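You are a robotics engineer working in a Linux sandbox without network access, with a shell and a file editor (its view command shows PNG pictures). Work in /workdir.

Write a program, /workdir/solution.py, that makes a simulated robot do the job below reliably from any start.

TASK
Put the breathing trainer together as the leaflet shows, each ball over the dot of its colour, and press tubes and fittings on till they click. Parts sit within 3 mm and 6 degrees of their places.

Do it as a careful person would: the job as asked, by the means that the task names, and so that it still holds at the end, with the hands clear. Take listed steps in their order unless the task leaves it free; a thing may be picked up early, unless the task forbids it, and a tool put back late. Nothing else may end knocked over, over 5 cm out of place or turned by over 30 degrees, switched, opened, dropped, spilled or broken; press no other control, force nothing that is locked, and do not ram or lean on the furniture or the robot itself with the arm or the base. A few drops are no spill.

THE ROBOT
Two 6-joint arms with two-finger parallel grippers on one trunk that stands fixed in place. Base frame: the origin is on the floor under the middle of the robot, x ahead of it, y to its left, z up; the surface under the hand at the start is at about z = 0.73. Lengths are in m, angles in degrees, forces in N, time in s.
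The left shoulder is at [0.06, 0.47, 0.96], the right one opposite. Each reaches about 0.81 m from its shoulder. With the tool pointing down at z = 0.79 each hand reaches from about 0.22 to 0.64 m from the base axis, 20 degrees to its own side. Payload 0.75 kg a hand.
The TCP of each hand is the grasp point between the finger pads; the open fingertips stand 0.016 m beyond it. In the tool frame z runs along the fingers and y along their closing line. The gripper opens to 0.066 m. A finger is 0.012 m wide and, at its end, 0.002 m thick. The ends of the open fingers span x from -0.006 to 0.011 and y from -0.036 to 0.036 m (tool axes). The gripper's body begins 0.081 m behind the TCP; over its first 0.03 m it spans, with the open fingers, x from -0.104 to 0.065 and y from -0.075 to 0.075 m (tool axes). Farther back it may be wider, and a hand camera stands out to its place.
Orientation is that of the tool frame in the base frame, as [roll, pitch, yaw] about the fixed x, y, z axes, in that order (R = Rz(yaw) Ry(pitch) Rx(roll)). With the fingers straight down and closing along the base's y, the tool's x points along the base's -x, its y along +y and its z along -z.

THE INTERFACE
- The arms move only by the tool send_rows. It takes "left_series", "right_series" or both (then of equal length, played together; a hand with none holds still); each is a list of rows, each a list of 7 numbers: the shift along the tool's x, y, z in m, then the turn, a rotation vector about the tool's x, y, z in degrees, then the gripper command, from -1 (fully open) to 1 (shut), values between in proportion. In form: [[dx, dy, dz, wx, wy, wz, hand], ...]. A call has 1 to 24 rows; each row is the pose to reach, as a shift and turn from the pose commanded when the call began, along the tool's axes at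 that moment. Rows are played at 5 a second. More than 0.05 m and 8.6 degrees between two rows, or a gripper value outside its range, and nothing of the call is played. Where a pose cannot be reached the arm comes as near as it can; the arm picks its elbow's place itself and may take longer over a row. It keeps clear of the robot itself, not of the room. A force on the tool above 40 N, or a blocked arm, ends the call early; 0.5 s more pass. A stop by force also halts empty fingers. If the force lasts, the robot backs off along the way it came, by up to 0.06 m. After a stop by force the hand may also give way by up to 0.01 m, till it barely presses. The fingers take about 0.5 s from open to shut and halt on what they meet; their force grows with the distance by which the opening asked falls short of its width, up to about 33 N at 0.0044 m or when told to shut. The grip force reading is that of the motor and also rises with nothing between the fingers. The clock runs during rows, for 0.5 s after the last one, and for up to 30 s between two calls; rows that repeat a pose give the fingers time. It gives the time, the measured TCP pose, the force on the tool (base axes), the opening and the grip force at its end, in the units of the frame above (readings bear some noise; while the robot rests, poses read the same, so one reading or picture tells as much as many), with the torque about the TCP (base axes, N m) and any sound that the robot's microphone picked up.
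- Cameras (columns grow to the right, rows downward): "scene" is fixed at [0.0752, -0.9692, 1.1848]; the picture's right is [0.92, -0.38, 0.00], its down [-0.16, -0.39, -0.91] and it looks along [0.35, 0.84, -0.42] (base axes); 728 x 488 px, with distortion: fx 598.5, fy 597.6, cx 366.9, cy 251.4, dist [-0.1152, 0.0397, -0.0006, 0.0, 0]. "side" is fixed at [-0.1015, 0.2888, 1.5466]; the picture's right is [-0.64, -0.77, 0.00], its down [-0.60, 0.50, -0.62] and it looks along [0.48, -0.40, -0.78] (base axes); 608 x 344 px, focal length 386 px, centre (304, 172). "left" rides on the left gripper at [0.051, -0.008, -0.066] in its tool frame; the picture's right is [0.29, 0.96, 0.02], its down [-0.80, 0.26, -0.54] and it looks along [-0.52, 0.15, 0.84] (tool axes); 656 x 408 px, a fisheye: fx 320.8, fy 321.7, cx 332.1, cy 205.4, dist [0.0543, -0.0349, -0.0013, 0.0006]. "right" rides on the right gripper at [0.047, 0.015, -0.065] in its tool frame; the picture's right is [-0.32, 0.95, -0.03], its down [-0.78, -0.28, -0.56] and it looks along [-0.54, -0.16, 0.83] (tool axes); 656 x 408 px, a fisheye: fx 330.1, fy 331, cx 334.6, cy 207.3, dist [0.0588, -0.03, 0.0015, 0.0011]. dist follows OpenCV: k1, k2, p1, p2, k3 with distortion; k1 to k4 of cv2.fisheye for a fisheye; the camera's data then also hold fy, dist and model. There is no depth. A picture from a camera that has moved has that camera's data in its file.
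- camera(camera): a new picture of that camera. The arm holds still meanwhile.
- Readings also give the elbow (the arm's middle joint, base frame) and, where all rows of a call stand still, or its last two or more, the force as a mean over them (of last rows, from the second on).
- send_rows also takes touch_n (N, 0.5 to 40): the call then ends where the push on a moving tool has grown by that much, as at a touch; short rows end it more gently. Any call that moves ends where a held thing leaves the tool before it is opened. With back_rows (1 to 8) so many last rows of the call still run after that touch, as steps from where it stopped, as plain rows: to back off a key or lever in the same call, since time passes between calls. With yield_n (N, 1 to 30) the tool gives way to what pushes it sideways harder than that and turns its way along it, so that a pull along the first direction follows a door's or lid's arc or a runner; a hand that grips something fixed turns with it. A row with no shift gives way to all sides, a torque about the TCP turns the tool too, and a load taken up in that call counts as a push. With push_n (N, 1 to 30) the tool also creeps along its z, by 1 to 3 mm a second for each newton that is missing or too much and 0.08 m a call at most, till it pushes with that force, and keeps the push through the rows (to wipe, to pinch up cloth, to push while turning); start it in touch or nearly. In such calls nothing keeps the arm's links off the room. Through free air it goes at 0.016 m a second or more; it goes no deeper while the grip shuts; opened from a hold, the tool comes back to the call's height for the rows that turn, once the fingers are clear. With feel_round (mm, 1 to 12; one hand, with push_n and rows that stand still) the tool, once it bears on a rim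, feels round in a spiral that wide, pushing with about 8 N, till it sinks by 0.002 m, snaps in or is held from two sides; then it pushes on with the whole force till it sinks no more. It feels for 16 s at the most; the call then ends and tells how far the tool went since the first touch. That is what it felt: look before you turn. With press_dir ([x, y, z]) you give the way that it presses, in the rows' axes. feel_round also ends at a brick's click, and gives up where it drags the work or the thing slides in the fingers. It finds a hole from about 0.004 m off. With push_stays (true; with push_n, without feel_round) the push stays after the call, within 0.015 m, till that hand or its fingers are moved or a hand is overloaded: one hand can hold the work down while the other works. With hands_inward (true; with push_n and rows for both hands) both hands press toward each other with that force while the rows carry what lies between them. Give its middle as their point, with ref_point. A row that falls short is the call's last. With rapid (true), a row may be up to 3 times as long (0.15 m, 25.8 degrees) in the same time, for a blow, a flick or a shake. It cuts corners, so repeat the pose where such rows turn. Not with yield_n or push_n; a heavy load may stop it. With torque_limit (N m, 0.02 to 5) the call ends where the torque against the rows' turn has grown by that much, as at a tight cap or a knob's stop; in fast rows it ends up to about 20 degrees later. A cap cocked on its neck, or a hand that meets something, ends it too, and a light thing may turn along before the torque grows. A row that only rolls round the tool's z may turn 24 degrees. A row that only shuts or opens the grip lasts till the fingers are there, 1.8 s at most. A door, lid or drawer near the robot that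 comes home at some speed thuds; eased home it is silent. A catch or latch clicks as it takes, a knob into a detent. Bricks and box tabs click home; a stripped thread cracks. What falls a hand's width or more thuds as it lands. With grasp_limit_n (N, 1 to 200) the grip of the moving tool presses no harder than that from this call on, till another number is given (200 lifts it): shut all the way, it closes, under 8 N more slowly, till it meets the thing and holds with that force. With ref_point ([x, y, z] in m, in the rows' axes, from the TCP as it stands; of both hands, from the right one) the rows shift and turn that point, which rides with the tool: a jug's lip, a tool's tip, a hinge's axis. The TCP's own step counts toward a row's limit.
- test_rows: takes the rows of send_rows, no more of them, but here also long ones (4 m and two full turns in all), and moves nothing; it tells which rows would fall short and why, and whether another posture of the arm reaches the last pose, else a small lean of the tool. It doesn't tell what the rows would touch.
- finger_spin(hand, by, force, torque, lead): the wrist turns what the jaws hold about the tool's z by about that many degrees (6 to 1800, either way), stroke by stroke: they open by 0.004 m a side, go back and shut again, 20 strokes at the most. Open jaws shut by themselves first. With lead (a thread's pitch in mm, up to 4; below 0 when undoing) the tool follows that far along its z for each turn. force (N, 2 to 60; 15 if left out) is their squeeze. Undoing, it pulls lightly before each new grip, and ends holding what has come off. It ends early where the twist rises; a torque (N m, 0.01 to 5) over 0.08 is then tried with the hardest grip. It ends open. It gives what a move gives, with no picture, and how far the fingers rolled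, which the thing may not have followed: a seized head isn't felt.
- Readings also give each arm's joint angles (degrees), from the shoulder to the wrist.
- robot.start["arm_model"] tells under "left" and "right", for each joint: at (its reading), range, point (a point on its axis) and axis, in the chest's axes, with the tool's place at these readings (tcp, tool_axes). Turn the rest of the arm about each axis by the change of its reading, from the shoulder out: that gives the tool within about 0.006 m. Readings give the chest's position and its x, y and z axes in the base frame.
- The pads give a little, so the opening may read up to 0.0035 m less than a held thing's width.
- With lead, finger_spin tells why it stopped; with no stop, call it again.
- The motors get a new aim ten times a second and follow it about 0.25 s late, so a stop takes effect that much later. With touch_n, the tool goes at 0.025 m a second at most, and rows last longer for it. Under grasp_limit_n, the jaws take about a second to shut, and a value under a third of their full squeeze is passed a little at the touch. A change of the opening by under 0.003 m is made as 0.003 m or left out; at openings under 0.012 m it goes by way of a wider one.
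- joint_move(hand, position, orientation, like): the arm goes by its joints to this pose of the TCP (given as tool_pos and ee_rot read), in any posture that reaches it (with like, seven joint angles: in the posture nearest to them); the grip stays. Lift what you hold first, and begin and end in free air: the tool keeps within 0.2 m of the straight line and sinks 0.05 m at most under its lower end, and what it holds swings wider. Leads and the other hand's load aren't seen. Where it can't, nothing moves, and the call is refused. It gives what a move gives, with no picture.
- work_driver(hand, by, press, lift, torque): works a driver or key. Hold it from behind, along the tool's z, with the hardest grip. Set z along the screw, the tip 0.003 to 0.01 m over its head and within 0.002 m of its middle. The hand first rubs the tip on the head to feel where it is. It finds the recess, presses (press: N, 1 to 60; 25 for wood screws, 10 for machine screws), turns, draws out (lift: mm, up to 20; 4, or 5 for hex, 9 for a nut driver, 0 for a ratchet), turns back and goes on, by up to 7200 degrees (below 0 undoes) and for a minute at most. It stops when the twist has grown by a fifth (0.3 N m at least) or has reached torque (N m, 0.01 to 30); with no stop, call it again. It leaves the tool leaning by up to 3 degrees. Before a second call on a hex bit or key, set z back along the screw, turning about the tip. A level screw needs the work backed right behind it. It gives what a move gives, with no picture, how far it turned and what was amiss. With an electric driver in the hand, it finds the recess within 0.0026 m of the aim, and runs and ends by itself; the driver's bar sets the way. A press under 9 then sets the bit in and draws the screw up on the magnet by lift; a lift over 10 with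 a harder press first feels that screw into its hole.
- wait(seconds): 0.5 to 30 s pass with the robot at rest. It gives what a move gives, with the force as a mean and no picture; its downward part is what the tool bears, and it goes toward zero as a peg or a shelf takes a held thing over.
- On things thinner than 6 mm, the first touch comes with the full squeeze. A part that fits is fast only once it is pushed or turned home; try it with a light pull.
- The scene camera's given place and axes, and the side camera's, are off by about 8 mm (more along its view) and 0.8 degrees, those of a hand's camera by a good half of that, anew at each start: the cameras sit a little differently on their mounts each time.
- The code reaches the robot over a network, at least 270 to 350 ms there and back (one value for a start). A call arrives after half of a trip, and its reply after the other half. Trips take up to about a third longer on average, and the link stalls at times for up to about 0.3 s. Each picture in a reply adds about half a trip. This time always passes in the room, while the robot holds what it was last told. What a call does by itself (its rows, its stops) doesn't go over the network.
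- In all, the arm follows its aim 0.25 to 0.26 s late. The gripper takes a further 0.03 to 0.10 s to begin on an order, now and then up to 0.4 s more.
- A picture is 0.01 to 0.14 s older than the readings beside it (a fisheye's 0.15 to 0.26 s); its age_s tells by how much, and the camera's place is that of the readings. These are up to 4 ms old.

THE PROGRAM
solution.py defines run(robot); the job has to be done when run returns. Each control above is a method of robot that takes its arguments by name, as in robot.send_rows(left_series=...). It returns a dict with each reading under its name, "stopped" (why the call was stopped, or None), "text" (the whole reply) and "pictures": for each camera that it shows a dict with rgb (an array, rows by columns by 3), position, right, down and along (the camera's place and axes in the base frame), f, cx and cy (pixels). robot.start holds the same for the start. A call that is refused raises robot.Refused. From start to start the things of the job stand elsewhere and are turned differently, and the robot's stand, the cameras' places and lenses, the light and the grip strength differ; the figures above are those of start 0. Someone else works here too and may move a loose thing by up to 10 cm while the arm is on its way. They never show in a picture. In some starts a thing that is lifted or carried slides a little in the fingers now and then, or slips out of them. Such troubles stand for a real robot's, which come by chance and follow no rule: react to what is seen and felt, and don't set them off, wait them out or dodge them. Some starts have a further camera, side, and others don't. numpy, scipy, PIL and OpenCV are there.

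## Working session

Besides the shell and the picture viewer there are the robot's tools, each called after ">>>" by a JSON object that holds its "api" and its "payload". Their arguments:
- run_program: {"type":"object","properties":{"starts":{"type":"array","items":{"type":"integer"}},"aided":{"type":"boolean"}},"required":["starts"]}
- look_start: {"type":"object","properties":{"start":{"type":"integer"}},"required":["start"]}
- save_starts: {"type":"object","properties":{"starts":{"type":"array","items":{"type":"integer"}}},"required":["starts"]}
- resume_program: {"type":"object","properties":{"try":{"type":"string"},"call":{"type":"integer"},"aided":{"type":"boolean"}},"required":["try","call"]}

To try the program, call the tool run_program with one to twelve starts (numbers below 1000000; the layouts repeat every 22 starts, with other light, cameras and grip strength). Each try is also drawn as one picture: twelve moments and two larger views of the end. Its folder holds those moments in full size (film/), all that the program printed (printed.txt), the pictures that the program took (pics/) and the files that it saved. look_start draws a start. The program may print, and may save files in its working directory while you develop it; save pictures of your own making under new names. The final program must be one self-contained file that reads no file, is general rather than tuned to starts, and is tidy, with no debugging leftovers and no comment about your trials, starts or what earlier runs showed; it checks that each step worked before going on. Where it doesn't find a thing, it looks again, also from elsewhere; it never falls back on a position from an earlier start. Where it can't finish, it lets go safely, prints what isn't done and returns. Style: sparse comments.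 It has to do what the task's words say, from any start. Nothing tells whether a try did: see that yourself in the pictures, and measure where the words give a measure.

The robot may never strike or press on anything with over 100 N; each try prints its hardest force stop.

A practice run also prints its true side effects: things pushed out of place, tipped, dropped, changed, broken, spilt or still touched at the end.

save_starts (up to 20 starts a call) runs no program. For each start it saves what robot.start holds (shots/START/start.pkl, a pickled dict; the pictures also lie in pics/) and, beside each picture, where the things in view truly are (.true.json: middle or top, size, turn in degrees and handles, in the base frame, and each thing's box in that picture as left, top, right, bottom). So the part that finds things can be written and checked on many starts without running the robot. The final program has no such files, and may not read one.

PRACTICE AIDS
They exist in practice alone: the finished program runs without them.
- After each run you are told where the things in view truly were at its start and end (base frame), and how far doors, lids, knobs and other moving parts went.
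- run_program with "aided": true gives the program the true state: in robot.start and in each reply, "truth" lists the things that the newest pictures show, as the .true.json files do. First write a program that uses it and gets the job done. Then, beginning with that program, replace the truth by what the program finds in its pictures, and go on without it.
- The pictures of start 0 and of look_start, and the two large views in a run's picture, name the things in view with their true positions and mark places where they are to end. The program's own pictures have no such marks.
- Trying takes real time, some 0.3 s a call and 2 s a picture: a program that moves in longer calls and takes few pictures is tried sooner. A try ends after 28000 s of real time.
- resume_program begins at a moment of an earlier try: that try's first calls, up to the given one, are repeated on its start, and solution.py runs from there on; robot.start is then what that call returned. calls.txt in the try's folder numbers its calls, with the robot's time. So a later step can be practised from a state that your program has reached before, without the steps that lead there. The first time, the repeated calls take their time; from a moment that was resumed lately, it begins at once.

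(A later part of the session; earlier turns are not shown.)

```bash
cd /workdir && cat src/h_plan.py src/i_bench.py src/c_parts.py; cat runs/029_start301/printed.txt | tail -30; ls runs/029_start301 runs/029_start301/pics | head -60
```

```text
# ---------------------------------------------------------------- planning

STAND = Shape([Piece(740, 835, 400, 900, corner=0, at=(-214, 0)),
               *[Piece(835, 912, 104, 95, corner=55, at=(60, y)) for y in (-470, 470)],
               *[Piece(912, 1000, 56, at=(60, y)) for y in (-470, 470)]], ANY, scale=1.0), np.eye(4)
UNSEEN = [(Shape([Piece(0, 855, 900, corner=0)], ANY, scale=1.0), np.eye(4)),
          (Shape([Piece(-50, 0, 170, 900, corner=0)], ANY, scale=1.0), shift(0.58, 0, 0.87) @ turn(1, -60 * DEG))]
OTHER_HAND = Shape([Piece(-85, 0, 34, 68, corner=0, top=(8, 38)), Piece(-155, -70, 95, 80, corner=30, at=(-24, 0)),
                    Piece(-260, -150, 42)], ANY, scale=1.0)
FOREARM = Shape([Piece(0, 300, 45)], ANY, scale=1.0)
PALM = np.array([*[(x, y, -101, 22) for x in (-17, 9) for y in (-60, -30, 0, 30, 60)],
                 *[(x, y, z, r) for x, z, r in ((51, -85, 18), (-90, -122, 23), (-98, -138, 23)) for y in (-10, 10)],
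                 (35, 0, -105, 20), (-58, 0, -128, 26), *[(-4, 0, -z, 35) for z in (135, 175, 215, 245)]]) * MM
SIGHT = np.array([0, -0.27, 1])
LIFTS = np.array([0, 12, 35, 70]) * MM


def soft(x, hard, easy):
    """A cost that is zero from `easy` up, one at `hard`, and endless below."""
    return np.where(x >= hard, np.clip((easy - x) / (easy - hard), 0, 1) ** 2, np.inf)


def strain(q):
    """Cost of a posture near a joint limit, a stretched elbow or a straight wrist."""
    limits = soft(np.minimum(q - JOINT_LOW, JOINT_HIGH - q), 4 * DEG, 16 * DEG).sum(-1)
    wrist = np.abs(q[..., 4])
    return (limits + soft(q[..., 2], 36 * DEG, 62 * DEG) + soft(wrist, 10 * DEG, 30 * DEG)
            + soft(-wrist, -102 * DEG, -92 * DEG) + soft(-np.abs(q[..., 3]), -np.pi, -0.5))


def hand_spheres(gap):
    fingers = []
    for depth in (0, 6, 13, 21, 30, 40, 52, 62, 72, 85):
        x0, x1, *ys = (np.interp(depth, list(FINGER), column) for column in np.transpose(list(FINGER.values())))
        fingers += [(x * MM, side * (gap / 2 + y * MM), -depth * MM, 0)
                    for x in np.linspace(x0, x1, 2 + int((x1 - x0) / 14)) for y in ys for side in (1, -1)]
    return np.r_[fingers, PALM]


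def part_spheres(shape, T):
    P = [(p.low + (p.high - p.low) * u)[::2] for p in shape.pieces for u in np.linspace(0, 1, 2 + int(np.ptp(p.z) / 20))]
    sole = shape.pieces[0]
    P = np.concatenate(P + [sole.low[::2] * [1, u, 1] for u in np.arange(0, 0.9, 14 / sole.half[0, 1])])
    return np.c_[apply(T, shape.size(P)), np.zeros(len(P))]


class Space:
    """The table and the things that a hand has to keep off."""

    def __init__(self, table, things):
        self.table, self.things = table, [STAND, *things]

    def clearance(self, T, spheres, far=40 * MM):
        P = apply(T.reshape(-1, 4, 4), spheres[:, :3])
        r = np.broadcast_to(spheres[:, 3], P.shape[:2])
        d = np.minimum(P[..., 2] - r - self.table, far)
        for shape, pose in self.things:
            box = apply(pose, shape.size(shape.corners))
            low, high = box.min(0) - far, box.max(0) + far
            near = P[..., 2] - r < high[2]
            for k in (0, 1):
                near &= (P[..., k] + r > low[k]) & (P[..., k] - r < high[k])
            d[near] = np.minimum(d[near], shape.distance(apply(inv(pose), P[near])) - r[near])
        return d.min(1).reshape(T.shape[:-2])

    def descent(self, arm, T, spheres, lifts=LIFTS):
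        """Cost of coming straight down to each pose, and the posture at the bottom."""
        path = shift(np.outer(lifts, EZ))[:, None] @ T.reshape(-1, 4, 4)
        Q = arm.postures(path)
        cost = strain(Q).max(0) + soft(-np.abs(np.diff(Q, axis=0)).max((0, -1)), -40 * DEG, -20 * DEG)
        q, cost = Q[0, np.arange(len(cost)), cost.argmin(1)], cost.min(1)
        for lifted in path:
            ok = np.isfinite(cost)
            cost[ok] += soft(self.clearance(lifted[ok], spheres, 10 * MM), 0, 7 * MM) * 1.5
        return cost.reshape(T.shape[:-2]), q.reshape(*T.shape[:-2], 6)

    def hidden(self, eyes, point):
        """From 0 to 1, how nearly something stands between each eye and the point."""
        rays = point + unit(eyes - point)[:, None] * np.arange(0.03, 0.2, 0.012)[:, None]
        return np.clip(1 - self.clearance(shift(rays), np.zeros((1, 4))).min(1) / (10 * MM), 0, 1)

    def viewpoint(self, arm, point, distances, dislike):
        """A posture that has the point in the clear part of the hand's picture, or None; `dislike` rates camera places."""
        round_, lean, far = (a.ravel() for a in np.meshgrid(np.arange(0, 360, 20) * DEG, np.arange(3, 65, 10) * DEG, distances))
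        eyes = shift(point) @ turn(2, round_) @ turn(1, np.pi + lean) @ shift(np.outer(far, -EZ))
        sight = along(arm.eye[:3, 3], arm.eye[:3, :3] @ SIGHT, EX)
        T = eyes[:, None] @ turn(2, np.arange(0, 360, 20) * DEG) @ inv(sight)
        Q = arm.postures(T)
        cost = strain(Q) + np.nan_to_num(0.1 * np.abs(Q - arm.q).sum(-1) + 0.3 * np.abs(Q[..., 5]))
        cost += dislike(eyes[:, :3, 3])[:, None, None]
        ok = np.isfinite(cost).any(-1)
        cost[ok] += soft(self.clearance(T[ok], hand_spheres(WIDEST)), 20 * MM, 35 * MM)[:, None]
        for _ in range(4):
            best = np.unravel_index(cost.argmin(), cost.shape)
            if np.isfinite(cost[best]) and self.route(arm, Q[best]):
                return Q[best]
            cost[np.abs(Q - Q[best])[..., :3].max(-1) < 20 * DEG] = np.inf
        return None

    def passable(self, arm, route, spheres):
        path = np.concatenate([np.linspace(a, b, int(np.abs(b - a).max() / (2 * DEG)) + 2) for a, b in zip(route, route[1:])])
        T = arm.pose(path)
        room = self.clearance(T, spheres)
        gone = np.r_[0, np.cumsum(norm(np.diff(T[:, :3, 3], axis=0), axis=1))]
        wanted = np.minimum(room[0] + 0.15 * gone, room[-1] + 0.15 * (gone[-1] - gone))
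        return (room > np.minimum(wanted - 4 * MM, 22 * MM)).all()

    def route(self, arm, goal):
        """Postures to pass through on the way to the goal, or None."""
        spheres = np.r_[hand_spheres(arm.gap), part_spheres(*arm.held)] if arm.held else hand_spheres(arm.gap)
        start, up = arm.q, -np.eye(6)[1] * DEG
        options = [[]]
        for a in (6, 12, 20, 30):
            options += [[(start + goal) / 2 + 1.5 * a * up], [goal + a * up], [start + a * up]]
            options += [[start + a * up, goal + b * up] for b in (6, 12, 20, 30)]
        options += [[q + u * (arm.rest - q) for q in (start, goal)] for u in (0.25, 0.5, 0.9)]
        dice = np.random.default_rng(0)
        for _ in range(150):
            options.append([q + dice.normal(size=6) * [5, 8, 10, 15, 15, 15] * DEG + 15 * up for q in (start, goal)])
        for vias in options:
            if all(np.isfinite(strain(q)) for q in vias) and self.passable(arm, [start, *vias, goal], spheres):
                return [*vias, goal]
        return None


def grips(shape, upright, makeshift):
    """Hand poses on a part, by height and tilt along the first axis and by turn along the second, and a cost for each row.

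    Makeshift grips are shallow, from any side, and may be askew.
    """
    hold = HOLDS[shape]
    tilts = np.arange(-50, 51, 10) if upright else np.r_[np.arange(-110, -29, 10), np.arange(30, 111, 10)]
    spins, skews, depth = {HEAD: [0, 180], MOUTHPIECE: [0, 90, 180, 270]}.get(shape, range(0, 360, 15)), [0], hold.depth
    if makeshift and shape is not HEAD:
        tilts, spins, skews, depth = range(-150, 151, 15), range(0, 360, 6), [-36, -18, 0, 18, 36], min(depth, 4)
    rank, tilt, skew = (a.ravel() for a in np.meshgrid(range(len(hold.heights)), np.radians(tilts), np.radians(skews)))
    G = shift(shape.size(np.outer(np.take(hold.heights, rank), EZ))) @ turn(0, skew) @ turn(1, np.pi + tilt)
    G = shift(shape.size([*hold.at, 0])) @ turn(2, np.radians(spins)) @ G[:, None] @ shift(0, 0, depth * MM)
    return G, 0.37 * tilt ** 2 + 0.2 * rank ** 2 + 10 * skew ** 2


def likenesses(shape):
    """The turns of a part that leave it looking the same."""
    if shape in (HEAD, BASE):
        return np.eye(4)[None]
    spins = turn(2, np.arange(0, 360, 180 if shape is MOUTHPIECE else 15) * DEG)
    if isinstance(shape, Ball):
        middle = shift(shape.middle(np.eye(4)))
        return (middle @ spins[:, None] @ turn(1, np.arange(-60, 61, 15) * DEG) @ inv(middle)).reshape(-1, 4, 4)
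    return spins


# ---------------------------------------------------------------- moving and looking

class Bench:
    """The two arms and what is known to stand on the table; things are pairs of a shape and a pose."""

    def __init__(self, robot):
        self.robot = robot
        self.arms = [Arm(robot, side) for side in ("left", "right")]
        self.table, self.base, self.stance = 0.73, None, np.eye(4)
        self.fixtures, self.loose, self.taken, self.fitted = list(UNSEEN), [], [], []
        self.shunned, self.handled, self.picked_in, self.settled = [], False, None, 0
        self.dice = np.random.default_rng(0)

    def trainer(self, base=None):
        base = self.base if base is None else base
        if base is None or any(arm.held and arm.held[0] is BASE for arm in self.arms):
            return []
        return [(BASE, base), *[(shape, base @ home) for shape, home in self.fitted]]

    def on_table(self, T):
        return shift(*T[:2, 3], self.table) @ turn(2, yaw_of(T)) @ self.stance

    def clicks(self):
        return sum(arm.clicks for arm in self.arms)

    def other(self, arm):
        return self.arms[arm is self.arms[0]]

    def space(self, arm=None, but=None):
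        """What this arm has to keep off; with no arm given, what is on the table."""
        things = self.fixtures + self.loose + self.trainer()
        if arm:
            other = self.other(arm)
            things += [(OTHER_HAND, other.pose()), (FOREARM, other.root @ chain(other.q)[0])]
            things += [(other.held[0], other.pose() @ other.held[1])] if other.held else []
        return Space(self.table, [t for t in things if t[1] is not but])

    def swing(self, arm, q):
        """A loaded hand goes by rows, as these keep to the planned way."""
        if not arm.held or arm.sweep(q):
            try:
                arm.swing(q)
            except self.robot.Refused:
                arm.sweep(q)
        if arm.stopped:
            raise Trouble("a move was stopped")

    def travel(self, arm, goal):
        if not np.isfinite(goal).all():
            raise Trouble("out of reach")
        route = self.space(arm).route(arm, goal)
        if not route:
            raise Trouble("no free way for the hand")
        for q in route:
            self.swing(arm, q)

    @staticmethod
    def parked(arm):
        return np.abs(arm.q - arm.rest).max() < 4 * DEG

    def park(self, arm):
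        if not self.parked(arm):
            self.travel(arm, arm.rest)

    def picture(self, arm):
        arm.note(self.robot.wait(seconds=0.5))
        arm.check_grip()
        return View(self.robot.camera(camera=arm.side)["pictures"][arm.side], arm)

    def look(self, arm, sights):
        """Pictures of (point, distance, direction) sights, one by one, as far as the arm can get them."""
        self.park(self.other(arm))
        for point, distance, way in sights:
            q = self.space(arm).viewpoint(arm, point, distance, lambda eyes: 3 * angle_between(point - eyes, np.array(way)))
            if q is not None:
                self.travel(arm, q)
                arm.open(WIDEST)
                yield self.picture(arm)

    def look_round(self, arm, point, distance, leans):
        """Pictures of a point, leaning by so much along and across the arm's reach."""
        return self.look(arm, [(point, distance, arm.outward(point, *lean) - EZ) for lean in leans])


PLATE, POST_AT, SPIGOT_AT = 16, (-68.6, 20), (-60.5, -28.4)
COLLARS = [(20.1 + 46.4 * k, 20) for k in (-1, 0, 1)]
DOTS = [(x, -17.3) for x, _ in COLLARS]
LOW, HIGH, NEITHER = (True, False), (False, True), (False, False)


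def mark(z, hx, contrast, facing=1, **shape):
    return Piece(z, z + facing * 0.1, hx, **shape), contrast * facing


BASE = Shape([Piece(0, PLATE, 90, 48.8, corner=14), Piece(PLATE, 116.7, 11, at=POST_AT, rims=HIGH),
              Piece(PLATE, 21.5, 11.5, at=SPIGOT_AT, rims=HIGH), Piece(21.5, 34.8, 7.8, at=SPIGOT_AT, rims=HIGH),
              *[Piece(PLATE, 27.8, 21.1, at=at, rims=HIGH) for at in COLLARS]], BLUE,
             [*[mark(PLATE, 7.85, DOT, at=at) for at in DOTS],
              *[mark(PLATE, 20.35, LABEL, hy=18.35, corner=0, at=(x, -25.4)) for x, _ in DOTS],
              *[mark(27.8, 18.1, -BRIGHT, at=at) for at in COLLARS], mark(116.7, 7, -BRIGHT, at=POST_AT)], inner=None)
SEAT = Shape([Piece(0, 22, 13.5)], ANY, [mark(22, 6.5, ANY), mark(20, 4.5, -BRIGHT)])
TUBE = Tube([Piece(0, 100, 17)], FLANK, bands=[(Piece(z, z + 3.7, 17), ANY) for z in (0, 96.3)])
TUBE_CORE = Shape([Piece(1, 99, 14.5)], TINT, inner=None)
BALLS = {name: Ball([Piece(0, 24, 12)], contrast) for name, contrast in COLOURS.items()}
HEAD = Shape([Piece(9.8, 24, 87, 20.8, corner=14)], BLUE)
LETTERING = [("BREATHE", -65, -6), ("IN", -2, 10), ("SLOWLY", 14, 65)]
FILTER = Shape([Piece(0, 11.5, 11.5, rims=LOW), Piece(11.5, 14.2, 19, top=(22, 22), rims=LOW), Piece(14.2, 23.4, 22, rims=LOW),
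                Piece(23.4, 26.2, 22, top=(19, 19)), Piece(26.2, 36.2, 7.3, rims=NEITHER),
                Piece(36.2, 38, 7.3, top=(6, 6), rims=HIGH)], ANY, [mark(38, 6, -2 * BRIGHT)],
               [(Piece(16.3, 21.4, 22), TEAL), (Piece(26.2, 36.2, 7.3), -2 * BRIGHT)], inner=None)
NECK = Shape([Piece(0, 13, 11.4, rims=LOW), Piece(13, 59, 11, rims=HIGH), Piece(59, 67, 6, rims=NEITHER),
              Piece(67, 69, 6, top=(4.7, 4.7), rims=HIGH)], TEAL, inner=None)
MOUTHPIECE = Shape([Piece(0, 13.5, 10.6, rims=LOW), Piece(13.5, 31.5, 10.6, top=(14.3, 6.3), rims=NEITHER),
                    Piece(31.5, 46, 14.3, 6.3, top=(14.5, 6.3), rims=HIGH)], ANY, [mark(46, 12.4, -BRIGHT, hy=4.2)])

SHEET = Piece(0, 6, 135, 100, corner=11, rims=HIGH)
BOARDS = [Shape([SHEET, *[Piece(6, z, r, at=(x, y)) for x, r, z in ((91, 14, 14), (-91, 9, 10)) for y in (-67, 0, 67)]],
                np.array([0.6, 0, 0.4]) / 0.3),
          Shape([SHEET, *[Piece(6, 13, 8, at=(-60, y)) for y in (-67, 0, 67)]], np.array([-1, 0, 0.3]) / 0.3)]
OTHER_KIT = Shape([Piece(0, 30, 110, 100, corner=0, at=(140, -290))], ANY, scale=1.0)
LEAFLET = Shape([Piece(-3, 0, 210, 148.5, corner=0, rims=HIGH)], BLUE * 2,
                [mark(0, 62, BLUE, hy=33, corner=10, at=(98, -103))], scale=1.0)

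# Where a part is gripped: its axis, the heights along it, how far the fingertips pass it, and its width there.
Hold = namedtuple("Hold", "at heights depth width")
HOLDS = {BASE: Hold(POST_AT, [100], 7, 22), SEAT: Hold((0, 0), [18.5], 3.5, 27), TUBE: Hold((0, 0), [76, 88, 62], 8, 34),
         HEAD: Hold((0, 0), [17], 5, 42), FILTER: Hold((0, 0), [20], 4.5, 44), NECK: Hold((0, 0), [37, 48, 26], 5, 22),
         MOUTHPIECE: Hold((0, 0), [35, 9], 3.5, 28), **{ball: Hold((0, 0), [12], 4.5, 24) for ball in BALLS.values()}}
Not done: tube for the green ball, red ball, yellow ball, green ball, head, filter, neck, mouthpiece, final check (no hand can get at the part).
runs/029_start301:
calls.txt
film
film.png
pics
printed.txt
solution.py

runs/029_start301/pics:
000_left.json
000_left.png
000_right.json
000_right.png
000_scene.json
000_scene.png
000_side.json
000_side.png
002_left.json
002_left.png
007_left.json
007_left.png
010_left.json
010_left.png
014_left.json
014_left.png
018_left.json
018_left.png
021_left.json
021_left.png
025_left.json
025_left.png
029_left.json
029_left.png
032_left.json
032_left.png
036_left.json
036_left.png
038_right.json
038_right.png
043_right.json
043_right.png
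047_right.json
047_right.png
050_right.json
050_right.png
054_right.json
054_right.png
058_right.json
058_right.png
061_right.json
061_right.png
065_right.json
065_right.png
068_right.json
068_right.png
072_right.json
072_right.png
076_right.json
076_right.png
080_right.json
```

```bash
cd /workdir && wc runs/029_start301/calls.txt && cut -c1-150 runs/029_start301/calls.txt | awk 'NR%1==0' | sed -n '1,12p' && ls runs/029_start301/pics | grep png | wc -l && cat runs/029_start301/pics/002_left.json | head -40; cat dev/core.py | head -150
```

```text
  572  2288 11337 runs/029_start301/calls.txt
1 1.2 s wait
2 1.6 s camera
3 4.3 s joint_move
4 5.9 s joint_move
5 7.2 s wait
6 7.6 s camera
7 9.3 s joint_move
8 10.6 s wait
9 11.0 s camera
10 12.8 s joint_move
11 14.2 s wait
12 14.6 s camera
155
{"position": [0.295, 0.2204, 1.131], "right": [-0.2113, 0.9766, -0.0402], "down": [0.7628, 0.1905, 0.6179], "along": [0.6111, 0.1, -0.7852], "f": 308.1, "cx": 330.9, "cy": 207.0, "fy": 309.0, "dist": [0.0508, -0.033, -0.0009, 0.0014], "model": "fisheye", "age_s": 0.225}import pickle,glob,sys,time,os
SRC='/workdir/src/'
for _f in open(SRC+'order.txt').read().split(): exec(compile(open(SRC+_f).read(),SRC+_f,'exec'))
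np.set_printoptions(precision=2,suppress=True,linewidth=200)
class Stub:
    def __init__(s,start): s.start=start
def readlog(run):
    run=os.path.basename(sorted(glob.glob('/workdir/runs/*'+str(run)))[-1]); L=pickle.load(open('/workdir/runs/%s/log.pkl'%run,'rb')); L[0]['run']=run
    for e in L:
        if run<'018' and 'scale' in e: e['scale']*=168/180
    return L
def pic(L,i):
    s=L[i]['kw']['camera']; p=L[i]['r']['pictures'][s]
    return dict(p,rgb=cv2.imread('/workdir/runs/%s/%s'%(L[0]['run'],p['rgb']))[...,::-1].copy()) if isinstance(p['rgb'],str) else p
def shape_of(n): return BALLS.get(n) or globals()[n]
def view_at(L,i):
    """the last picture before mark i, with that mark's calibration"""
    m=L[i]; a=Arm(Stub(L[0]['r']),m['side']); a.__dict__.update(m['cal']); Shape.scale=m['scale']
    while L[i]['n']!='camera' or L[i]['kw']['camera']!=a.side: i-=1
    j=i
    while 't' not in L[j].get('r',{}) or L[j]['n']=='camera': j-=1
    a.note(L[j]['r']); v=View(pic(L,i),a); v.i=i; v.truth=L[i]['r'].get('truth'); return v
def load(run):
    L=readlog(run); rb=Stub(L[0]['r']); arms={s:Arm(rb,s) for s in('left','right')}; views=[]; tag=None
    for s,a in arms.items(): v=View(rb.start['pictures'][s],a); v.tag='start'; v.truth=rb.start.get('truth'); v.i=0; views.append(v)
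    for i,e in enumerate(L[1:]):
        if e['n']=='mark': tag=e['what']
        elif 't' in e.get('r',{}):
            for a in arms.values(): a.note(e['r'])
        elif e['n']=='camera' and e['kw']['camera'] in arms:
            s=e['kw']['camera']; v=View(pic(L,i+1),arms[s]); v.tag=tag; v.truth=e['r'].get('truth'); v.i=i+1; views.append(v)
    return arms,views,L
def draw(v,things,k=1,crop=None,gain=True,mask=False):
    im=v.rgb[...,::-1].astype('f'); im=np.clip(im*(230/np.percentile(im,98) if gain else 1),0,255).astype('u1')
    if mask: im[v.clear==0]=im[v.clear==0]//2+np.array([60,0,0],'u1')
    im=cv2.resize(im,None,fx=k,fy=k,interpolation=cv2.INTER_CUBIC); c=None
    for shape,T in things:
        P,X,step,con=outline(v,shape,T); o,w,seen=measure(v,X,step,con,2); uv=(v.project(X)+.5)*k-.5; c=uv.mean(0) if c is None else c
        for u,o,w,s in zip(uv,o,w,seen):
            if s: cv2.circle(im,tuple(int(round(a)) for a in u),0 if k<2 else 1,(0,255,255) if w>0 and abs(o)<1 else (0,0,255),-1)
    if crop: im=cv2.getRectSubPix(im,(crop,crop) if np.isscalar(crop) else crop,tuple(float(round(a)) for a in c))
    return im
def sheet(ims,cols,out='/workdir/tmp/a.png'):
    ims=list(ims); ims+=[ims[0]*0]*(-len(ims)%cols); cv2.imwrite(out,np.vstack([np.hstack(ims[i:i+cols]) for i in range(0,len(ims),cols)]))
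def prepared(run,n=99):
    arms,views,L=load(run); A=list(arms.values()); f='/workdir/runs/%s/cal.pkl'%run
    if os.path.exists(f):
        st,table,B,Shape.scale=pickle.load(open(f,'rb'))
        for a,d in zip(A,st): a.__dict__.update(d)
    else:
        Shape.scale=0.965
        for a in A: find_eye(a,[v for v in views if v.arm is a and v.gap>.064][:6])
        for v in views: v.place()
        S=[]
        for v in views[:n]:
            q=sight_base(v,.73)
            if q: S.append(Sighting(v,q))
        table,B=calibrate(A,S); print(run,[int(s.epoch) for s in S],B[:3,3],Shape.scale)
        pickle.dump(([{k:a.__dict__[k] for k in('eye','offset','flex','root','tip')} for a in A],table,B,Shape.scale),open(f,'wb'))
    for v in views: v.place()
    return arms,views,L,table,B
KINDS={'ball seat':SEAT,'clear tube':TUBE,'red ball':BALLS['red'],'yellow ball':BALLS['yellow'],'green ball':BALLS['green'],'trainer head':HEAD,'round filter':FILTER,'ribbed neck':NECK,'flat mouthpiece':MOUTHPIECE}
def truths(L,name):
    out=[]
    for e in L:
        for t in e.get('r',{}).get('truth') or []:
            if t['name']==name and not any(norm(np.subtract(t['centre'],o['centre']))<.004 for o in out): out.append(t)
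    return out
def mark_(*a,**k): pass
_SH={'B0':BOARDS[0],'B1':BOARDS[1],'U0':UNSEEN[0][0],'U1':UNSEEN[1][0]}
def shape_of(n): return BALLS.get(n) or _SH.get(n) or globals()[n]
def name_of(shape): return next((k for k,v in [*_SH.items(),*BALLS.items(),*globals().items()] if v is shape and k not in('shape','sh','s')),None)
def job_at(L,i):
    """a Job in the state of mark i (survey or attempt)"""
    m=L[i]; j=Job(Stub(L[0]['r'])); Shape.scale,j.table,j.base=m['scale'],m['table'],m['base']
    for k in m['things']: j.__dict__[k]=[(shape_of(s),T) for s,T in m['things'][k]]
    k=i
    while 't' not in L[k].get('r',{}) or L[k]['n']=='camera': k-=1
    for a,d in zip(j.arms,m['arms']): a.note(L[k]['r']); a.__dict__.update(d); a.held=a.held and (shape_of(a.held[0]),a.held[1])
    return j
def views_in(L,j,lo,hi):
    out=[]
    for i in range(lo,hi):
        e=L[i]
        if e['n']=='camera' and e['kw']['camera'] in('left','right'):
            a=j.arms[e['kw']['camera']=='right']; v=View(pic(L,i),a); v.i=v.index=i; v.truth=e['r'].get('truth'); out.append(v)
        elif 't' in e.get('r',{}):
            for a in j.arms: a.note(e['r'])
    return out
def marks(L,*what): return [i for i,e in enumerate(L) if e['n']=='mark' and e['what'] in what]
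def mm(p): return '(%s)'%','.join('%.0f'%(1000*a) for a in p)
def told(sh,T): return '%s%s t%d y%d'%(name_of(sh),mm(sh.middle(T)),angle_between(T[:3,2],EZ)/DEG,(yaw_of(T) if T[2,2]>.7 else np.arctan2(T[1,2],T[0,2]))/DEG)
def surveys(): return sorted(os.path.basename(os.path.dirname(f)) for f in glob.glob('/workdir/runs/*/log.pkl') if '/009_' in f or os.path.basename(os.path.dirname(f))>'018')
def survey_of(run):
    """views, table, base, fixtures, log up to the survey's end"""
    if run<'018':
        arms,views,L,table,B=prepared(run); return views,table,B,find_fixtures([v.without([(BASE,B)]) for v in views],table),L
    L=readlog(run); k=marks(L,'survey')
    if not k or k[0]<20: return None
    j=job_at(L,k[0]); return views_in(L,j,1,k[0]),j.table,j.base,j.fixtures,L[:k[0]]
NM={v:k for k,v in KINDS.items()}; NM[BASE]='breathing trainer base'
def true_at(L,i,shape,p):
    while 'r' not in L[i]: i-=1
    c=[t for t in L[i]['r'].get('truth') or [] if t['name']==NM[shape]]
    return min(c,key=lambda t:norm(p-t['centre'])) if c else None
def gauge(L):
    """rigid move from the calibrated frame to the true one"""
    A,B=[],[]
    for i in marks(L,'sight','base'):
        m=L[i]; sh=shape_of(m['shape']); Shape.scale=m['scale']; p=sh.middle(m['T'])+(HEAD.size(4.9)*EZ if sh is HEAD else 0)*0; t=true_at(L,i,sh,p)
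        if t and m['score']>.4 and norm(p-t['centre'])<.012: A.append(p); B.append(t['centre'])
    if not A: return np.eye(4)
    A,B=np.array(A),np.array(B); c=shift(A.mean(0))
    x=least_squares(lambda x:np.r_[(apply(c@from_twist(x)@inv(c),A)-B).ravel()*1000,x[3:]/.01],np.zeros(6),loss='soft_l1').x
    return c@from_twist(x)@inv(c)
def runs(*pats): return sorted(os.path.basename(os.path.dirname(f)) for p in pats for f in glob.glob('/workdir/runs/%s*/log.pkl'%p))
```

View /workdir/runs/029_start301/film.png

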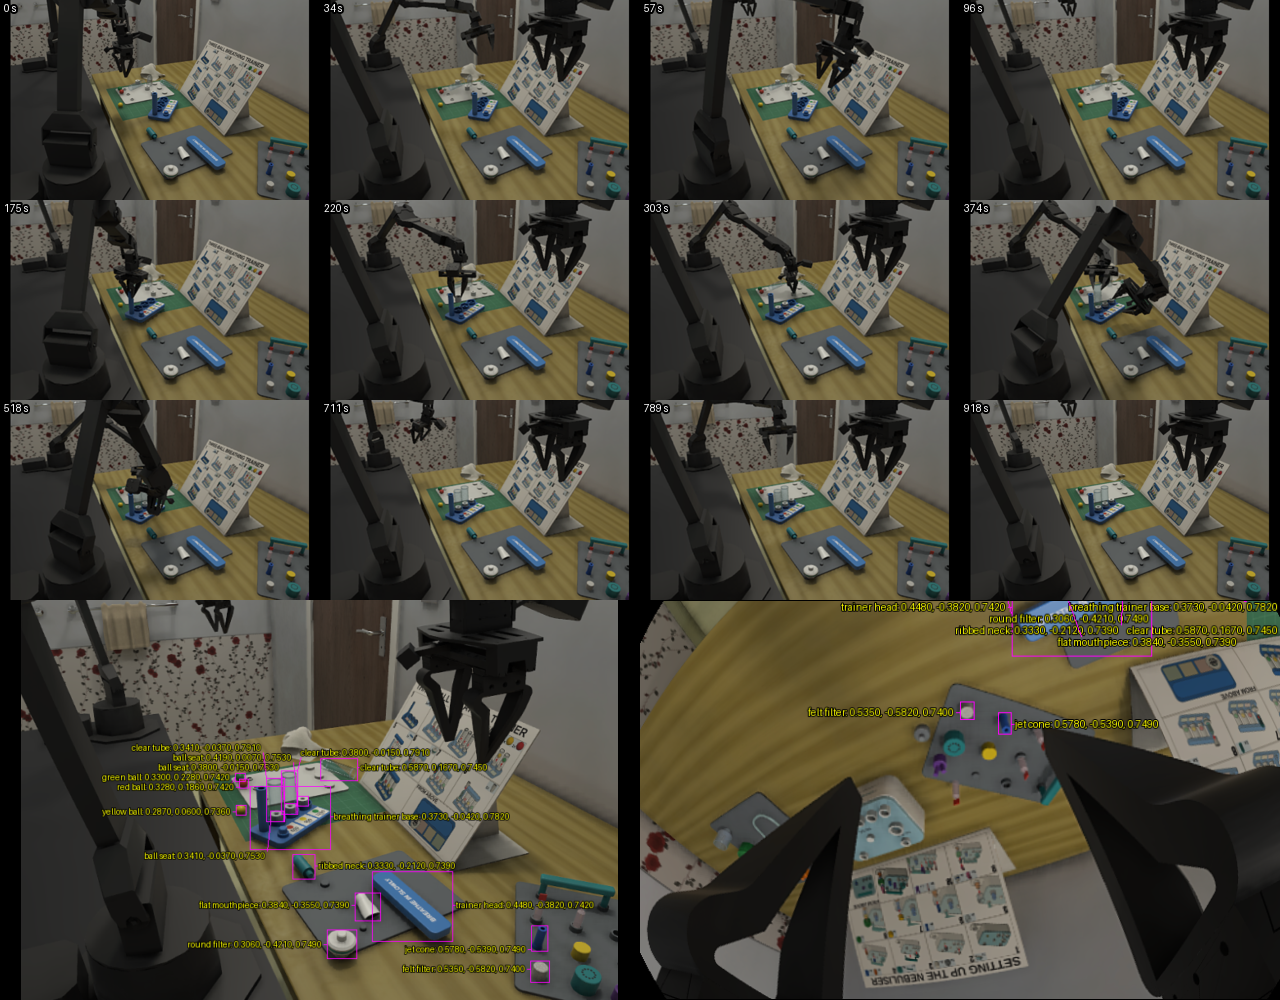

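```bash
cd /workdir && cat src/b_kin.py src/c_arm.py src/d_view.py; cat dev/t59.py
```

```text
# ---------------------------------------------------------------- kinematics

UPPER, FORE, HAND = np.array([0.0596, 0, 0.30]), 0.30, 0.20
JOINT_LOW = np.array([-175, -104, 2, -175, -105, -175]) * DEG
JOINT_HIGH = np.array([175, 70, 178, 175, 126, 175]) * DEG


def chain(q):
    """Elbow, wrist and tool frames about the shoulder."""
    q = np.moveaxis(q, -1, 0)
    elbow = turn(2, q[0]) @ turn(1, q[1]) @ shift(UPPER) @ turn(1, q[2])
    wrist = elbow @ shift(0, 0, FORE) @ turn(2, q[3])
    return elbow, wrist, wrist @ turn(1, q[4]) @ turn(2, q[5]) @ shift(0, 0, HAND)


def postures(T):
    """Both wrist postures for tool frames about the shoulder; NaN where out of reach."""
    w = T[..., :3, 3] - HAND * T[..., :3, 2]
    r, a, lean = np.hypot(w[..., 0], w[..., 1]), norm(UPPER), np.arctan2(UPPER[0], UPPER[2])
    c = (r ** 2 + w[..., 2] ** 2 - a * a - FORE ** 2) / (2 * a * FORE)
    bend = np.arccos(np.where(np.abs(c) < 1, c, np.nan))
    q0 = np.arctan2(w[..., 1], w[..., 0])
    q1 = np.arctan2(r, w[..., 2]) - np.arctan2(FORE * np.sin(bend), a + FORE * np.cos(bend)) - lean
    q2 = bend + lean
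    R = turn(1, -q1 - q2) @ turn(2, -q0) @ T
    q3, q5 = np.arctan2(R[..., 1, 2], R[..., 0, 2]), np.arctan2(R[..., 2, 1], -R[..., 2, 0])
    q4 = np.arccos(np.clip(R[..., 2, 2], -1, 1))
    return np.stack([np.stack([q0, q1, q2, q3, q4, q5], -1),
                     np.stack([q0, q1, q2, wrap(q3 + np.pi), -q4, wrap(q5 + np.pi)], -1)], -2)


def nearest_posture(T, like):
    Q = postures(T)
    Q = like + wrap(Q - like)
    return Q[np.argmin(np.abs(Q - like).sum(-1))]


def jacobian(q, point=0 * EZ):
    """Shift of a point given in the tool's frame, and the tool's turn, for a turn of each joint."""
    elbow, wrist, tool = chain(q)
    axes = np.array([EZ, elbow[:3, 1], elbow[:3, 1], wrist[:3, 2], wrist[:3, 1], tool[:3, 2]])
    origins = np.array([0 * EZ, 0 * EZ, elbow[:3, 3], *[wrist[:3, 3]] * 3])
    return np.c_[np.cross(axes, apply(tool, point) - origins), axes].T


def gravity_load(q):
    """Rough gravity torque on each joint, N m."""
    elbow, wrist, tool = chain(q)
    e, w, side = elbow[..., :3, 3], wrist[..., :3, 3], elbow[..., :3, 1]
    hand = 8.8 * 0.08 * tool[..., :3, 2]
    fore = hand + (8.8 + 7.4 * 0.6) * (w - e)
    upper = fore + (8.8 + 7.4 + 7.8 * 0.7) * e
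    pairs = (upper, side), (fore, side), (hand, wrist[..., :3, 2]), (hand, wrist[..., :3, 1])
    loads = [(np.cross(m, -EZ) * axis).sum(-1) for m, axis in pairs]
    return np.stack([0 * loads[0], *loads, 0 * loads[0]], -1)


# ---------------------------------------------------------------- one arm

# For each joint, in degrees: sag per N m, play, play per N m, bias, and the error of the reckoned command.
FRICTION = np.array([[0, 0.14, 0.11, 0.8, 0.8, 0], [0.12, 0.3, 0.1, 0.15, 0.2, 0.15], [0, 0.06, 0.06, 0.3, 0.4, 0],
                     [0] * 6, [0] * 6]).T * DEG
FRICTION_SPREAD = np.array([[0, 0.015, 0.03, 0.3, 0.3, 0], [0.05, 0.1, 0.08, 0.08, 0.08, 0.08], [0, 0.015, 0.02, 0.2, 0.2, 0],
                            [0.08] * 6, [0] * 6]).T * DEG
JITTER = np.array([0.55 * MM] * 3 + [0.15 * DEG] * 3)
FINGERTIP = np.array([3.7, 0, 17.3]) * MM
WIDEST = 0.066


class Arm:
    """Poses are those of the point between the fingertips, corrected by the calibration."""

    def __init__(self, robot, side):
        self.robot, self.side = robot, side
        start, model = robot.start, robot.start["arm_model"][side]
        up = np.sign(model["axis"][0][2])
        self.mirror = np.array([up, 1, 1, up, 1, up])
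        self.shoulder = shift(np.add(model["point"][1], start["chest position"]))
        self.rest = np.array([0.2 * np.sign(self.shoulder[1, 3]), -0.2, 1.7, 0, 1.5, 0])
        self.calibrate(np.zeros(24))
        self.heading, self.friction, self.doubt = np.ones(6), FRICTION.copy(), np.eye(5) * FRICTION_SPREAD[:, None] ** 2
        self.jaw, self.held, self.looks, self.clicks = -1.0, None, [], 0
        self.note(start)
        self.command = self.q.copy()
        self.eye = inv(self.shoulder @ chain(self.q)[2] @ shift(FINGERTIP)) @ camera_frame(start["pictures"][side])

    def calibrate(self, x):
        self.offset, self.flex = x[:6], x[6:12]
        self.root, self.tip = self.shoulder @ from_twist(x[12:18]), shift(FINGERTIP) @ from_twist(x[18:24])

    def pose(self, q=None):
        q = self.q if q is None else q
        return self.root @ chain(q + self.offset + self.flex * gravity_load(q))[2] @ self.tip

    def postures(self, T):
        q = postures(inv(self.root) @ T @ inv(self.tip)) - self.offset
        return q - self.flex * gravity_load(q)

    def solve(self, T, like=None):
        like = self.q if like is None else like
        Q = like + wrap(self.postures(T) - like)
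        return Q[np.argmin(np.abs(Q - like).sum(-1))]

    def outward(self, point, ahead, across):
        """A level vector given along and across the reach to a point."""
        out = unit((point - self.shoulder[:3, 3]) * [1, 1, 0])
        return ahead * out + across * np.cross(EZ, out)

    def note(self, reply):
        get = lambda key: np.array(reply[self.side + "_" + key], float)
        read = frame(Rotation.from_euler("xyz", get("ee_rot"), degrees=True).as_matrix(), get("tool_pos"))
        joints = np.delete(get("joint angles"), 2) * DEG * self.mirror
        q = nearest_posture(inv(self.shoulder) @ read, joints)
        self.q = q if np.abs(q - joints).max() < 2 * DEG else joints
        self.gap, self.force = float(get("finger_gap")), get("ft_force")
        self.stopped = reply["stopped"] or "out of reach" in reply["text"]
        self.clicks += any(word in str(reply.get("heard")) for word in ("snap", "click"))

    def check_grip(self):
        if self.held and self.gap < 7 * MM:
            self.held = None
            raise Trouble("the part slipped out of the fingers")

    @staticmethod
    def terms(q, heading):
        load = gravity_load(q)
        return np.c_[load, -heading, -heading * np.abs(load), np.ones((6, 2))]

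    def lag(self, q, heading):
        """How far the joints come to rest from their command."""
        return (self.terms(q, heading) * self.friction).sum(1)

    def learn(self, moved):
        """Kalman update of the friction of the joints that moved."""
        terms = self.terms(self.q, self.heading)
        gain = np.einsum("jab,jb->ja", self.doubt, terms) * moved[:, None]
        variance = (gain * terms).sum(1) + np.square(inv(jacobian(self.q)) * JITTER).sum(1) + (0.08 * DEG) ** 2
        limit = 3 * np.sqrt(variance)
        miss = np.clip(self.q - self.command - self.lag(self.q, self.heading), -limit, limit)
        self.friction += gain * (miss / variance)[:, None]
        self.doubt -= gain[:, None] * gain[:, :, None] / variance[:, None, None]

    def reckon(self, command, doubt):
        self.friction[:, 4] = self.doubt[:, 4] = self.doubt[:, :, 4] = 0
        self.doubt[:, 4, 4] = doubt ** 2
        self.command = self.q - self.lag(self.q, self.heading) if command is None else command

    def sweep(self, q):
        """Turns all joints evenly to a posture, by rows; true unless it was stopped."""
        self.heading = np.where(np.abs(q - self.q) > 0.5 * DEG, np.sign(q - self.q), self.heading)
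        path = np.linspace(self.command, q - self.lag(q, self.heading), 400)
        steps = to_twist(inv(chain(path[:-1])[2]) @ chain(path[1:])[2])
        gone = np.cumsum(np.max([norm(steps[:, :3], axis=1) / (38 * MM), norm(steps[:, 3:], axis=1) / (7 * DEG),
                                 np.abs(np.diff(path, axis=0)).max(1) / (10 * DEG)], 0))
        n = int(gone[-1]) + 4
        pace = np.minimum(np.minimum(np.arange(1, n + 1), np.arange(n, 0, -1)), 3).cumsum()
        return self.play(path[1:][np.searchsorted(gone, gone[-1] * (pace / pace[-1]))])

    def swing(self, q):
        moved = np.abs(q - self.q) > 0.5 * DEG
        heading = np.where(moved, np.sign(q - self.q), self.heading)
        command = q - self.lag(q, heading) + self.friction[:, 4]
        T = self.shoulder @ chain(command)[2]
        self.note(self.robot.joint_move(
            hand=self.side, position=T[:3, 3].tolist(), like=np.insert(command * self.mirror / DEG, 2, 0).tolist(),
            orientation=Rotation.from_matrix(T[:3, :3]).as_euler("xyz", degrees=True).tolist()))
        self.heading = heading
        self.reckon(command, 0.08 * DEG)
        if not self.stopped:
            self.learn(moved)
        self.check_grip()

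    def play(self, commands, **options):
        """Sends joint commands as rows; true if they all ran."""
        for first in range(0, len(commands), 24):
            part = np.array(commands[first:first + 24])
            rows = to_twist(inv(chain(self.command)[2]) @ chain(part)[2])
            rows = np.column_stack([rows[:, :3], rows[:, 3:] / DEG, np.full(len(rows), self.jaw)])
            self.note(self.robot.send_rows(**{self.side + "_series": rows.tolist()}, **options))
            self.command = part[-1]
            if self.stopped:
                self.reckon(None, 0.4 * DEG)
                break
        self.check_grip()
        return not self.stopped

    def glide(self, T, speed=0.08, free=True, **options):
        """Straight move with the joints' play taken up beforehand; true unless it was stopped."""
        A = self.pose()
        d = to_twist(inv(A) @ T)
        n = int(np.ceil(max(norm(d[:3]) / (0.2 * speed), norm(d[3:]) / (5 * DEG), 1)))
        u = np.arange(1, n + 1) / n
        path = [self.q]
        for k in u + 0.7 * u * (1 - u):
            path.append(self.solve(A @ from_twist(d * k), path[-1]))
        path = np.array(path)
        if not np.isfinite(path).all():
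            raise Trouble("out of reach")
        moved = np.abs(path - self.q).max(0) > 0.03 * DEG
        commands = []
        for a, b in zip(path, path[1:]):
            heading = np.where(moved & (np.abs(b - a) > 0.02 * DEG / n), np.sign(b - a), self.heading)
            if not commands and (heading != self.heading).any():
                commands.append(np.where(heading != self.heading, a - self.lag(a, 0.7 * heading), self.command))
            commands.append(np.where(moved, b - self.lag(b, heading), self.command))
            self.heading = heading
        done = self.play(commands + commands[-1:], **options)
        if done and free:
            self.learn(np.abs(self.q - path[0]) > 0.15 * DEG)
        return done

    def lower(self, T, tolerance):
        """Comes down to a pose, never back up, until it is near enough sideways."""
        for spare in (1.5, 0.5, -0.5):
            if not self.glide(shift(0, 0, spare * MM) @ T):
                raise Trouble("a move was stopped")
            if norm((self.pose() - T)[:2, 3]) < tolerance:
                break

    def rise(self, height):
        """Straight up, as far as the arm can."""
        for h in np.linspace(height, 0, 4, endpoint=False):
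            if np.isfinite(self.solve(raised(self.pose(), h + 5 * MM))).all():
                return self.glide(raised(self.pose(), h), speed=0.05)

    def open(self, gap):
        jaw = float(np.clip(1 - 2 * gap / WIDEST, -1, 1))
        if jaw != self.jaw:
            self.jaw = jaw
            self.play([self.command] * 3)

    def bearing(self, q, point, force):
        """The command that keeps a posture while the hand bears down on a point, given in its frame."""
        lever = jacobian(q, apply(self.tip, point))[2]
        self.heading = np.eye(6)[1]
        return q - self.lag(q, self.heading) - self.friction[:, 0] * force * lever

    def sway(self, T, point, radius, force):
        """Moves a point round in small circles, mostly from the wrist, while it bears down lightly."""
        q = self.solve(T)
        play = self.lag(q, np.zeros(6)) - self.lag(q, np.ones(6))
        ease = np.array([1, 0.02, 0.3, 2, 2, 2])
        J = jacobian(q, apply(self.tip, point)) * np.outer([1, 1, 0.5, 0.04, 0.04, 0.04], ease)
        turns = ease[:, None] * np.linalg.solve(J.T @ J + 0.003 * np.eye(6), J.T)[:, :2]
        turns *= (radius + np.clip(play / (norm(turns, axis=1) + 1e-9), 0, radius))[:, None]
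        t = np.arange(1, 24) * np.pi / 4
        circles = np.interp(t, [0, 2 * np.pi, 4 * np.pi, t[-2]], [0.3, 1, 1, 0]) * [np.cos(t), np.sin(t)]
        self.play(self.bearing(q, point, force) + (turns @ circles).T)

    def sink(self, T, point, enough=0.0, radii=(2 * MM, 3.5 * MM)):
        """Lets a held part down to a pose in small steps, swaying it where it catches; gives how far above it ends."""
        def height():
            return (self.pose() - T)[2, 3]

        radii = list(radii)
        for _ in range(12):
            aim = max(height() - 6.5 * MM, -1.5 * MM)
            self.glide(raised(T, aim), speed=0.015, free=False)
            if height() < 3.5 * MM and aim < 0:
                break
            if height() > aim + 3.5 * MM:
                if not radii:
                    break
                self.sway(raised(T, height()), point, radii.pop(0), 1.2)
                if height() < enough:
                    break
        return height()

    def press(self, point):
        """Bears down harder and harder until it clicks, then eases off; true if it clicked."""
        def ramp(command):
            return self.play([self.command + (command - self.command) * u for u in (0.33, 0.66, 1, 1, 1)])

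        start, clicks, gone = self.pose(), self.clicks, np.zeros(3)
        for force in (9, 16, 22, 26, 30, 33, 36):
            ran = ramp(self.bearing(self.solve(raised(start, min(gone[2] + MM, 0))), point, force))
            gone = (self.pose() - start)[:3, 3]
            mark_('force', F=force, force=self.force, off=gone, clicks=self.clicks - clicks)
            if not ran or self.clicks > clicks or norm(self.force) > 32 or norm(gone) > 8 * MM:
                break
        ramp(self.bearing(self.q, point, 0))
        return self.clicks > clicks

# ---------------------------------------------------------------- pictures

# A finger's extent in x and y at some distances behind its tip, in mm.
FINGER = {0: (-5, 5.2, -0.2, 1.5), 50: (-22.8, 15.1, 4.3, 23.1), 51: (-23, 21, 4, 24), 56: (-26, 30, 4, 28),
          72: (-29, 31, 4, 32), 95: (-22, 22, 4, 32)}


def camera_frame(picture):
    axes = np.array([picture["right"], picture["down"], picture["along"]]).T
    return frame(Rotation.from_matrix(axes).as_matrix(), picture["position"])


def sample(image, uv, how=cv2.INTER_LINEAR):
    """Image values at any array of pixel positions; zero outside."""
    flat = uv.reshape(-1, 2).astype(np.float32)
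    padded = np.concatenate([flat, np.zeros((-len(flat) % 1024 + 1024, 2), np.float32)]).reshape(-1, 1024, 2)
    out = cv2.remap(image, padded, None, how)
    return out.reshape(-1, *image.shape[2:])[:len(flat)].reshape(*uv.shape[:-1], *image.shape[2:])


def finger_hulls(gap):
    """Point clouds round the tapering end and round the root of each finger."""
    for side, depths in itertools.product((1, -1), ((0, 50), (51, 56, 72, 95))):
        yield np.array([(x * MM, side * (gap / 2 + y * MM), -d * MM)
                        for d in depths for x in FINGER[d][:2] for y in FINGER[d][2:]])


def behind_fingers(P, eye, gap):
    """Which points, in the hand's frame, a finger hides from the eye."""
    x, y, z = (P + (eye - P) * np.linspace(0.02, 0.8, 14)[:, None, None]).T / MM
    x0, x1, y0, y1 = (np.interp(-z, list(FINGER), column) for column in np.transpose(list(FINGER.values())))
    y = np.abs(y) - gap / 2 / MM
    return ((z < 0) & (x0 < x) & (x < x1) & (y0 + 1.5 < y) & (y < y1)).any(1)


class View:
    """A hand camera's picture with the arm's state at the time."""

    def __init__(self, picture, arm):
        self.rgb, self.arm, self.q, self.gap = picture["rgb"], arm, arm.q.copy(), arm.gap
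        self.f, self.c = np.array([picture["f"], picture["fy"]]), np.array([picture["cx"], picture["cy"]])
        self.k, self.fingers_hide = picture["dist"], False
        v, u = np.indices(self.rgb.shape[:2])
        self.lit = (np.hypot(u - self.c[0], v - self.c[1]) < 320).astype(np.uint8)
        self.lit[[0, -1]] = 0
        self.place()

    def place(self):
        self.T, self.clear = self.arm.eye, self.lit
        self.clear = self.cover(*finger_hulls(self.gap)).clear
        self.T = self.arm.pose(self.q) @ self.arm.eye

    def bend(self, t2):
        k = self.k
        return 1 + t2 * (k[0] + t2 * (k[1] + t2 * (k[2] + t2 * k[3])))

    def project(self, P):
        r = np.hypot(P[..., 0], P[..., 1]) + 1e-9
        t = np.minimum(np.arctan2(r, P[..., 2]), 1.5)
        return P[..., :2] * (t * self.bend(t * t) / r)[..., None] * self.f + self.c

    def pixels(self, P):
        return self.project(apply(inv(self.T), P))

    def shows(self, P):
        return sample(self.clear, self.pixels(P), cv2.INTER_NEAREST) > 0

    @functools.lru_cache(16)
    def blurred(self, sigma):
        return cv2.GaussianBlur(self.rgb.astype(np.float32), (0, 0), sigma)

    def cover(self, *clouds, grow=3):
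        """A copy of this view in which the hulls of these point clouds count as hidden."""
        other = copy.copy(self)
        mask = np.zeros_like(self.clear)
        for P in clouds:
            P = apply(inv(self.T), P)
            P = unit(P[P[:, 2] > MM])
            if len(P) > 2:
                rim = P[cv2.convexHull(np.float32(P[:, :2] / P[:, 2:]), returnPoints=False)[:, 0]]
                rim = np.linspace(rim, np.roll(rim, -1, 0), 12, axis=1).reshape(-1, 3)
                cv2.fillPoly(mask, [self.project(rim).round().astype(np.int32)], 1)
        other.clear = self.clear * (1 - cv2.dilate(mask, np.ones((2 * grow + 1,) * 2)))
        return other

    def without(self, things):
        return self.cover(*[apply(T, shape.size(np.r_[p.low, p.high])) for shape, T in things for p in shape.pieces])

    def riding(self, fingers_hide=True):
        """This view in the frame of its hand, for what lies between the fingers."""
        other = copy.copy(self)
        other.T, other.clear, other.fingers_hide = self.arm.eye, self.lit, fingers_hide
        return other

# fixtures found, and choose costs
from core import *
for r in runs(*sys.argv[1:]):
    L=readlog(r); k=marks(L,'survey')
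    if not k: continue
    m=L[k[0]]; print(r,int(r.split('start')[1])%22,[(n,mm(T[:3,3]),'%.0f'%(yaw_of(T)/DEG)) for n,T in m['things']['fixtures'] if n!='OTHER_KIT'][-1],len(m['things']['fixtures']),' '.join('%.1f'%L[i]['cost'] for i in marks(L,'choose')))
```

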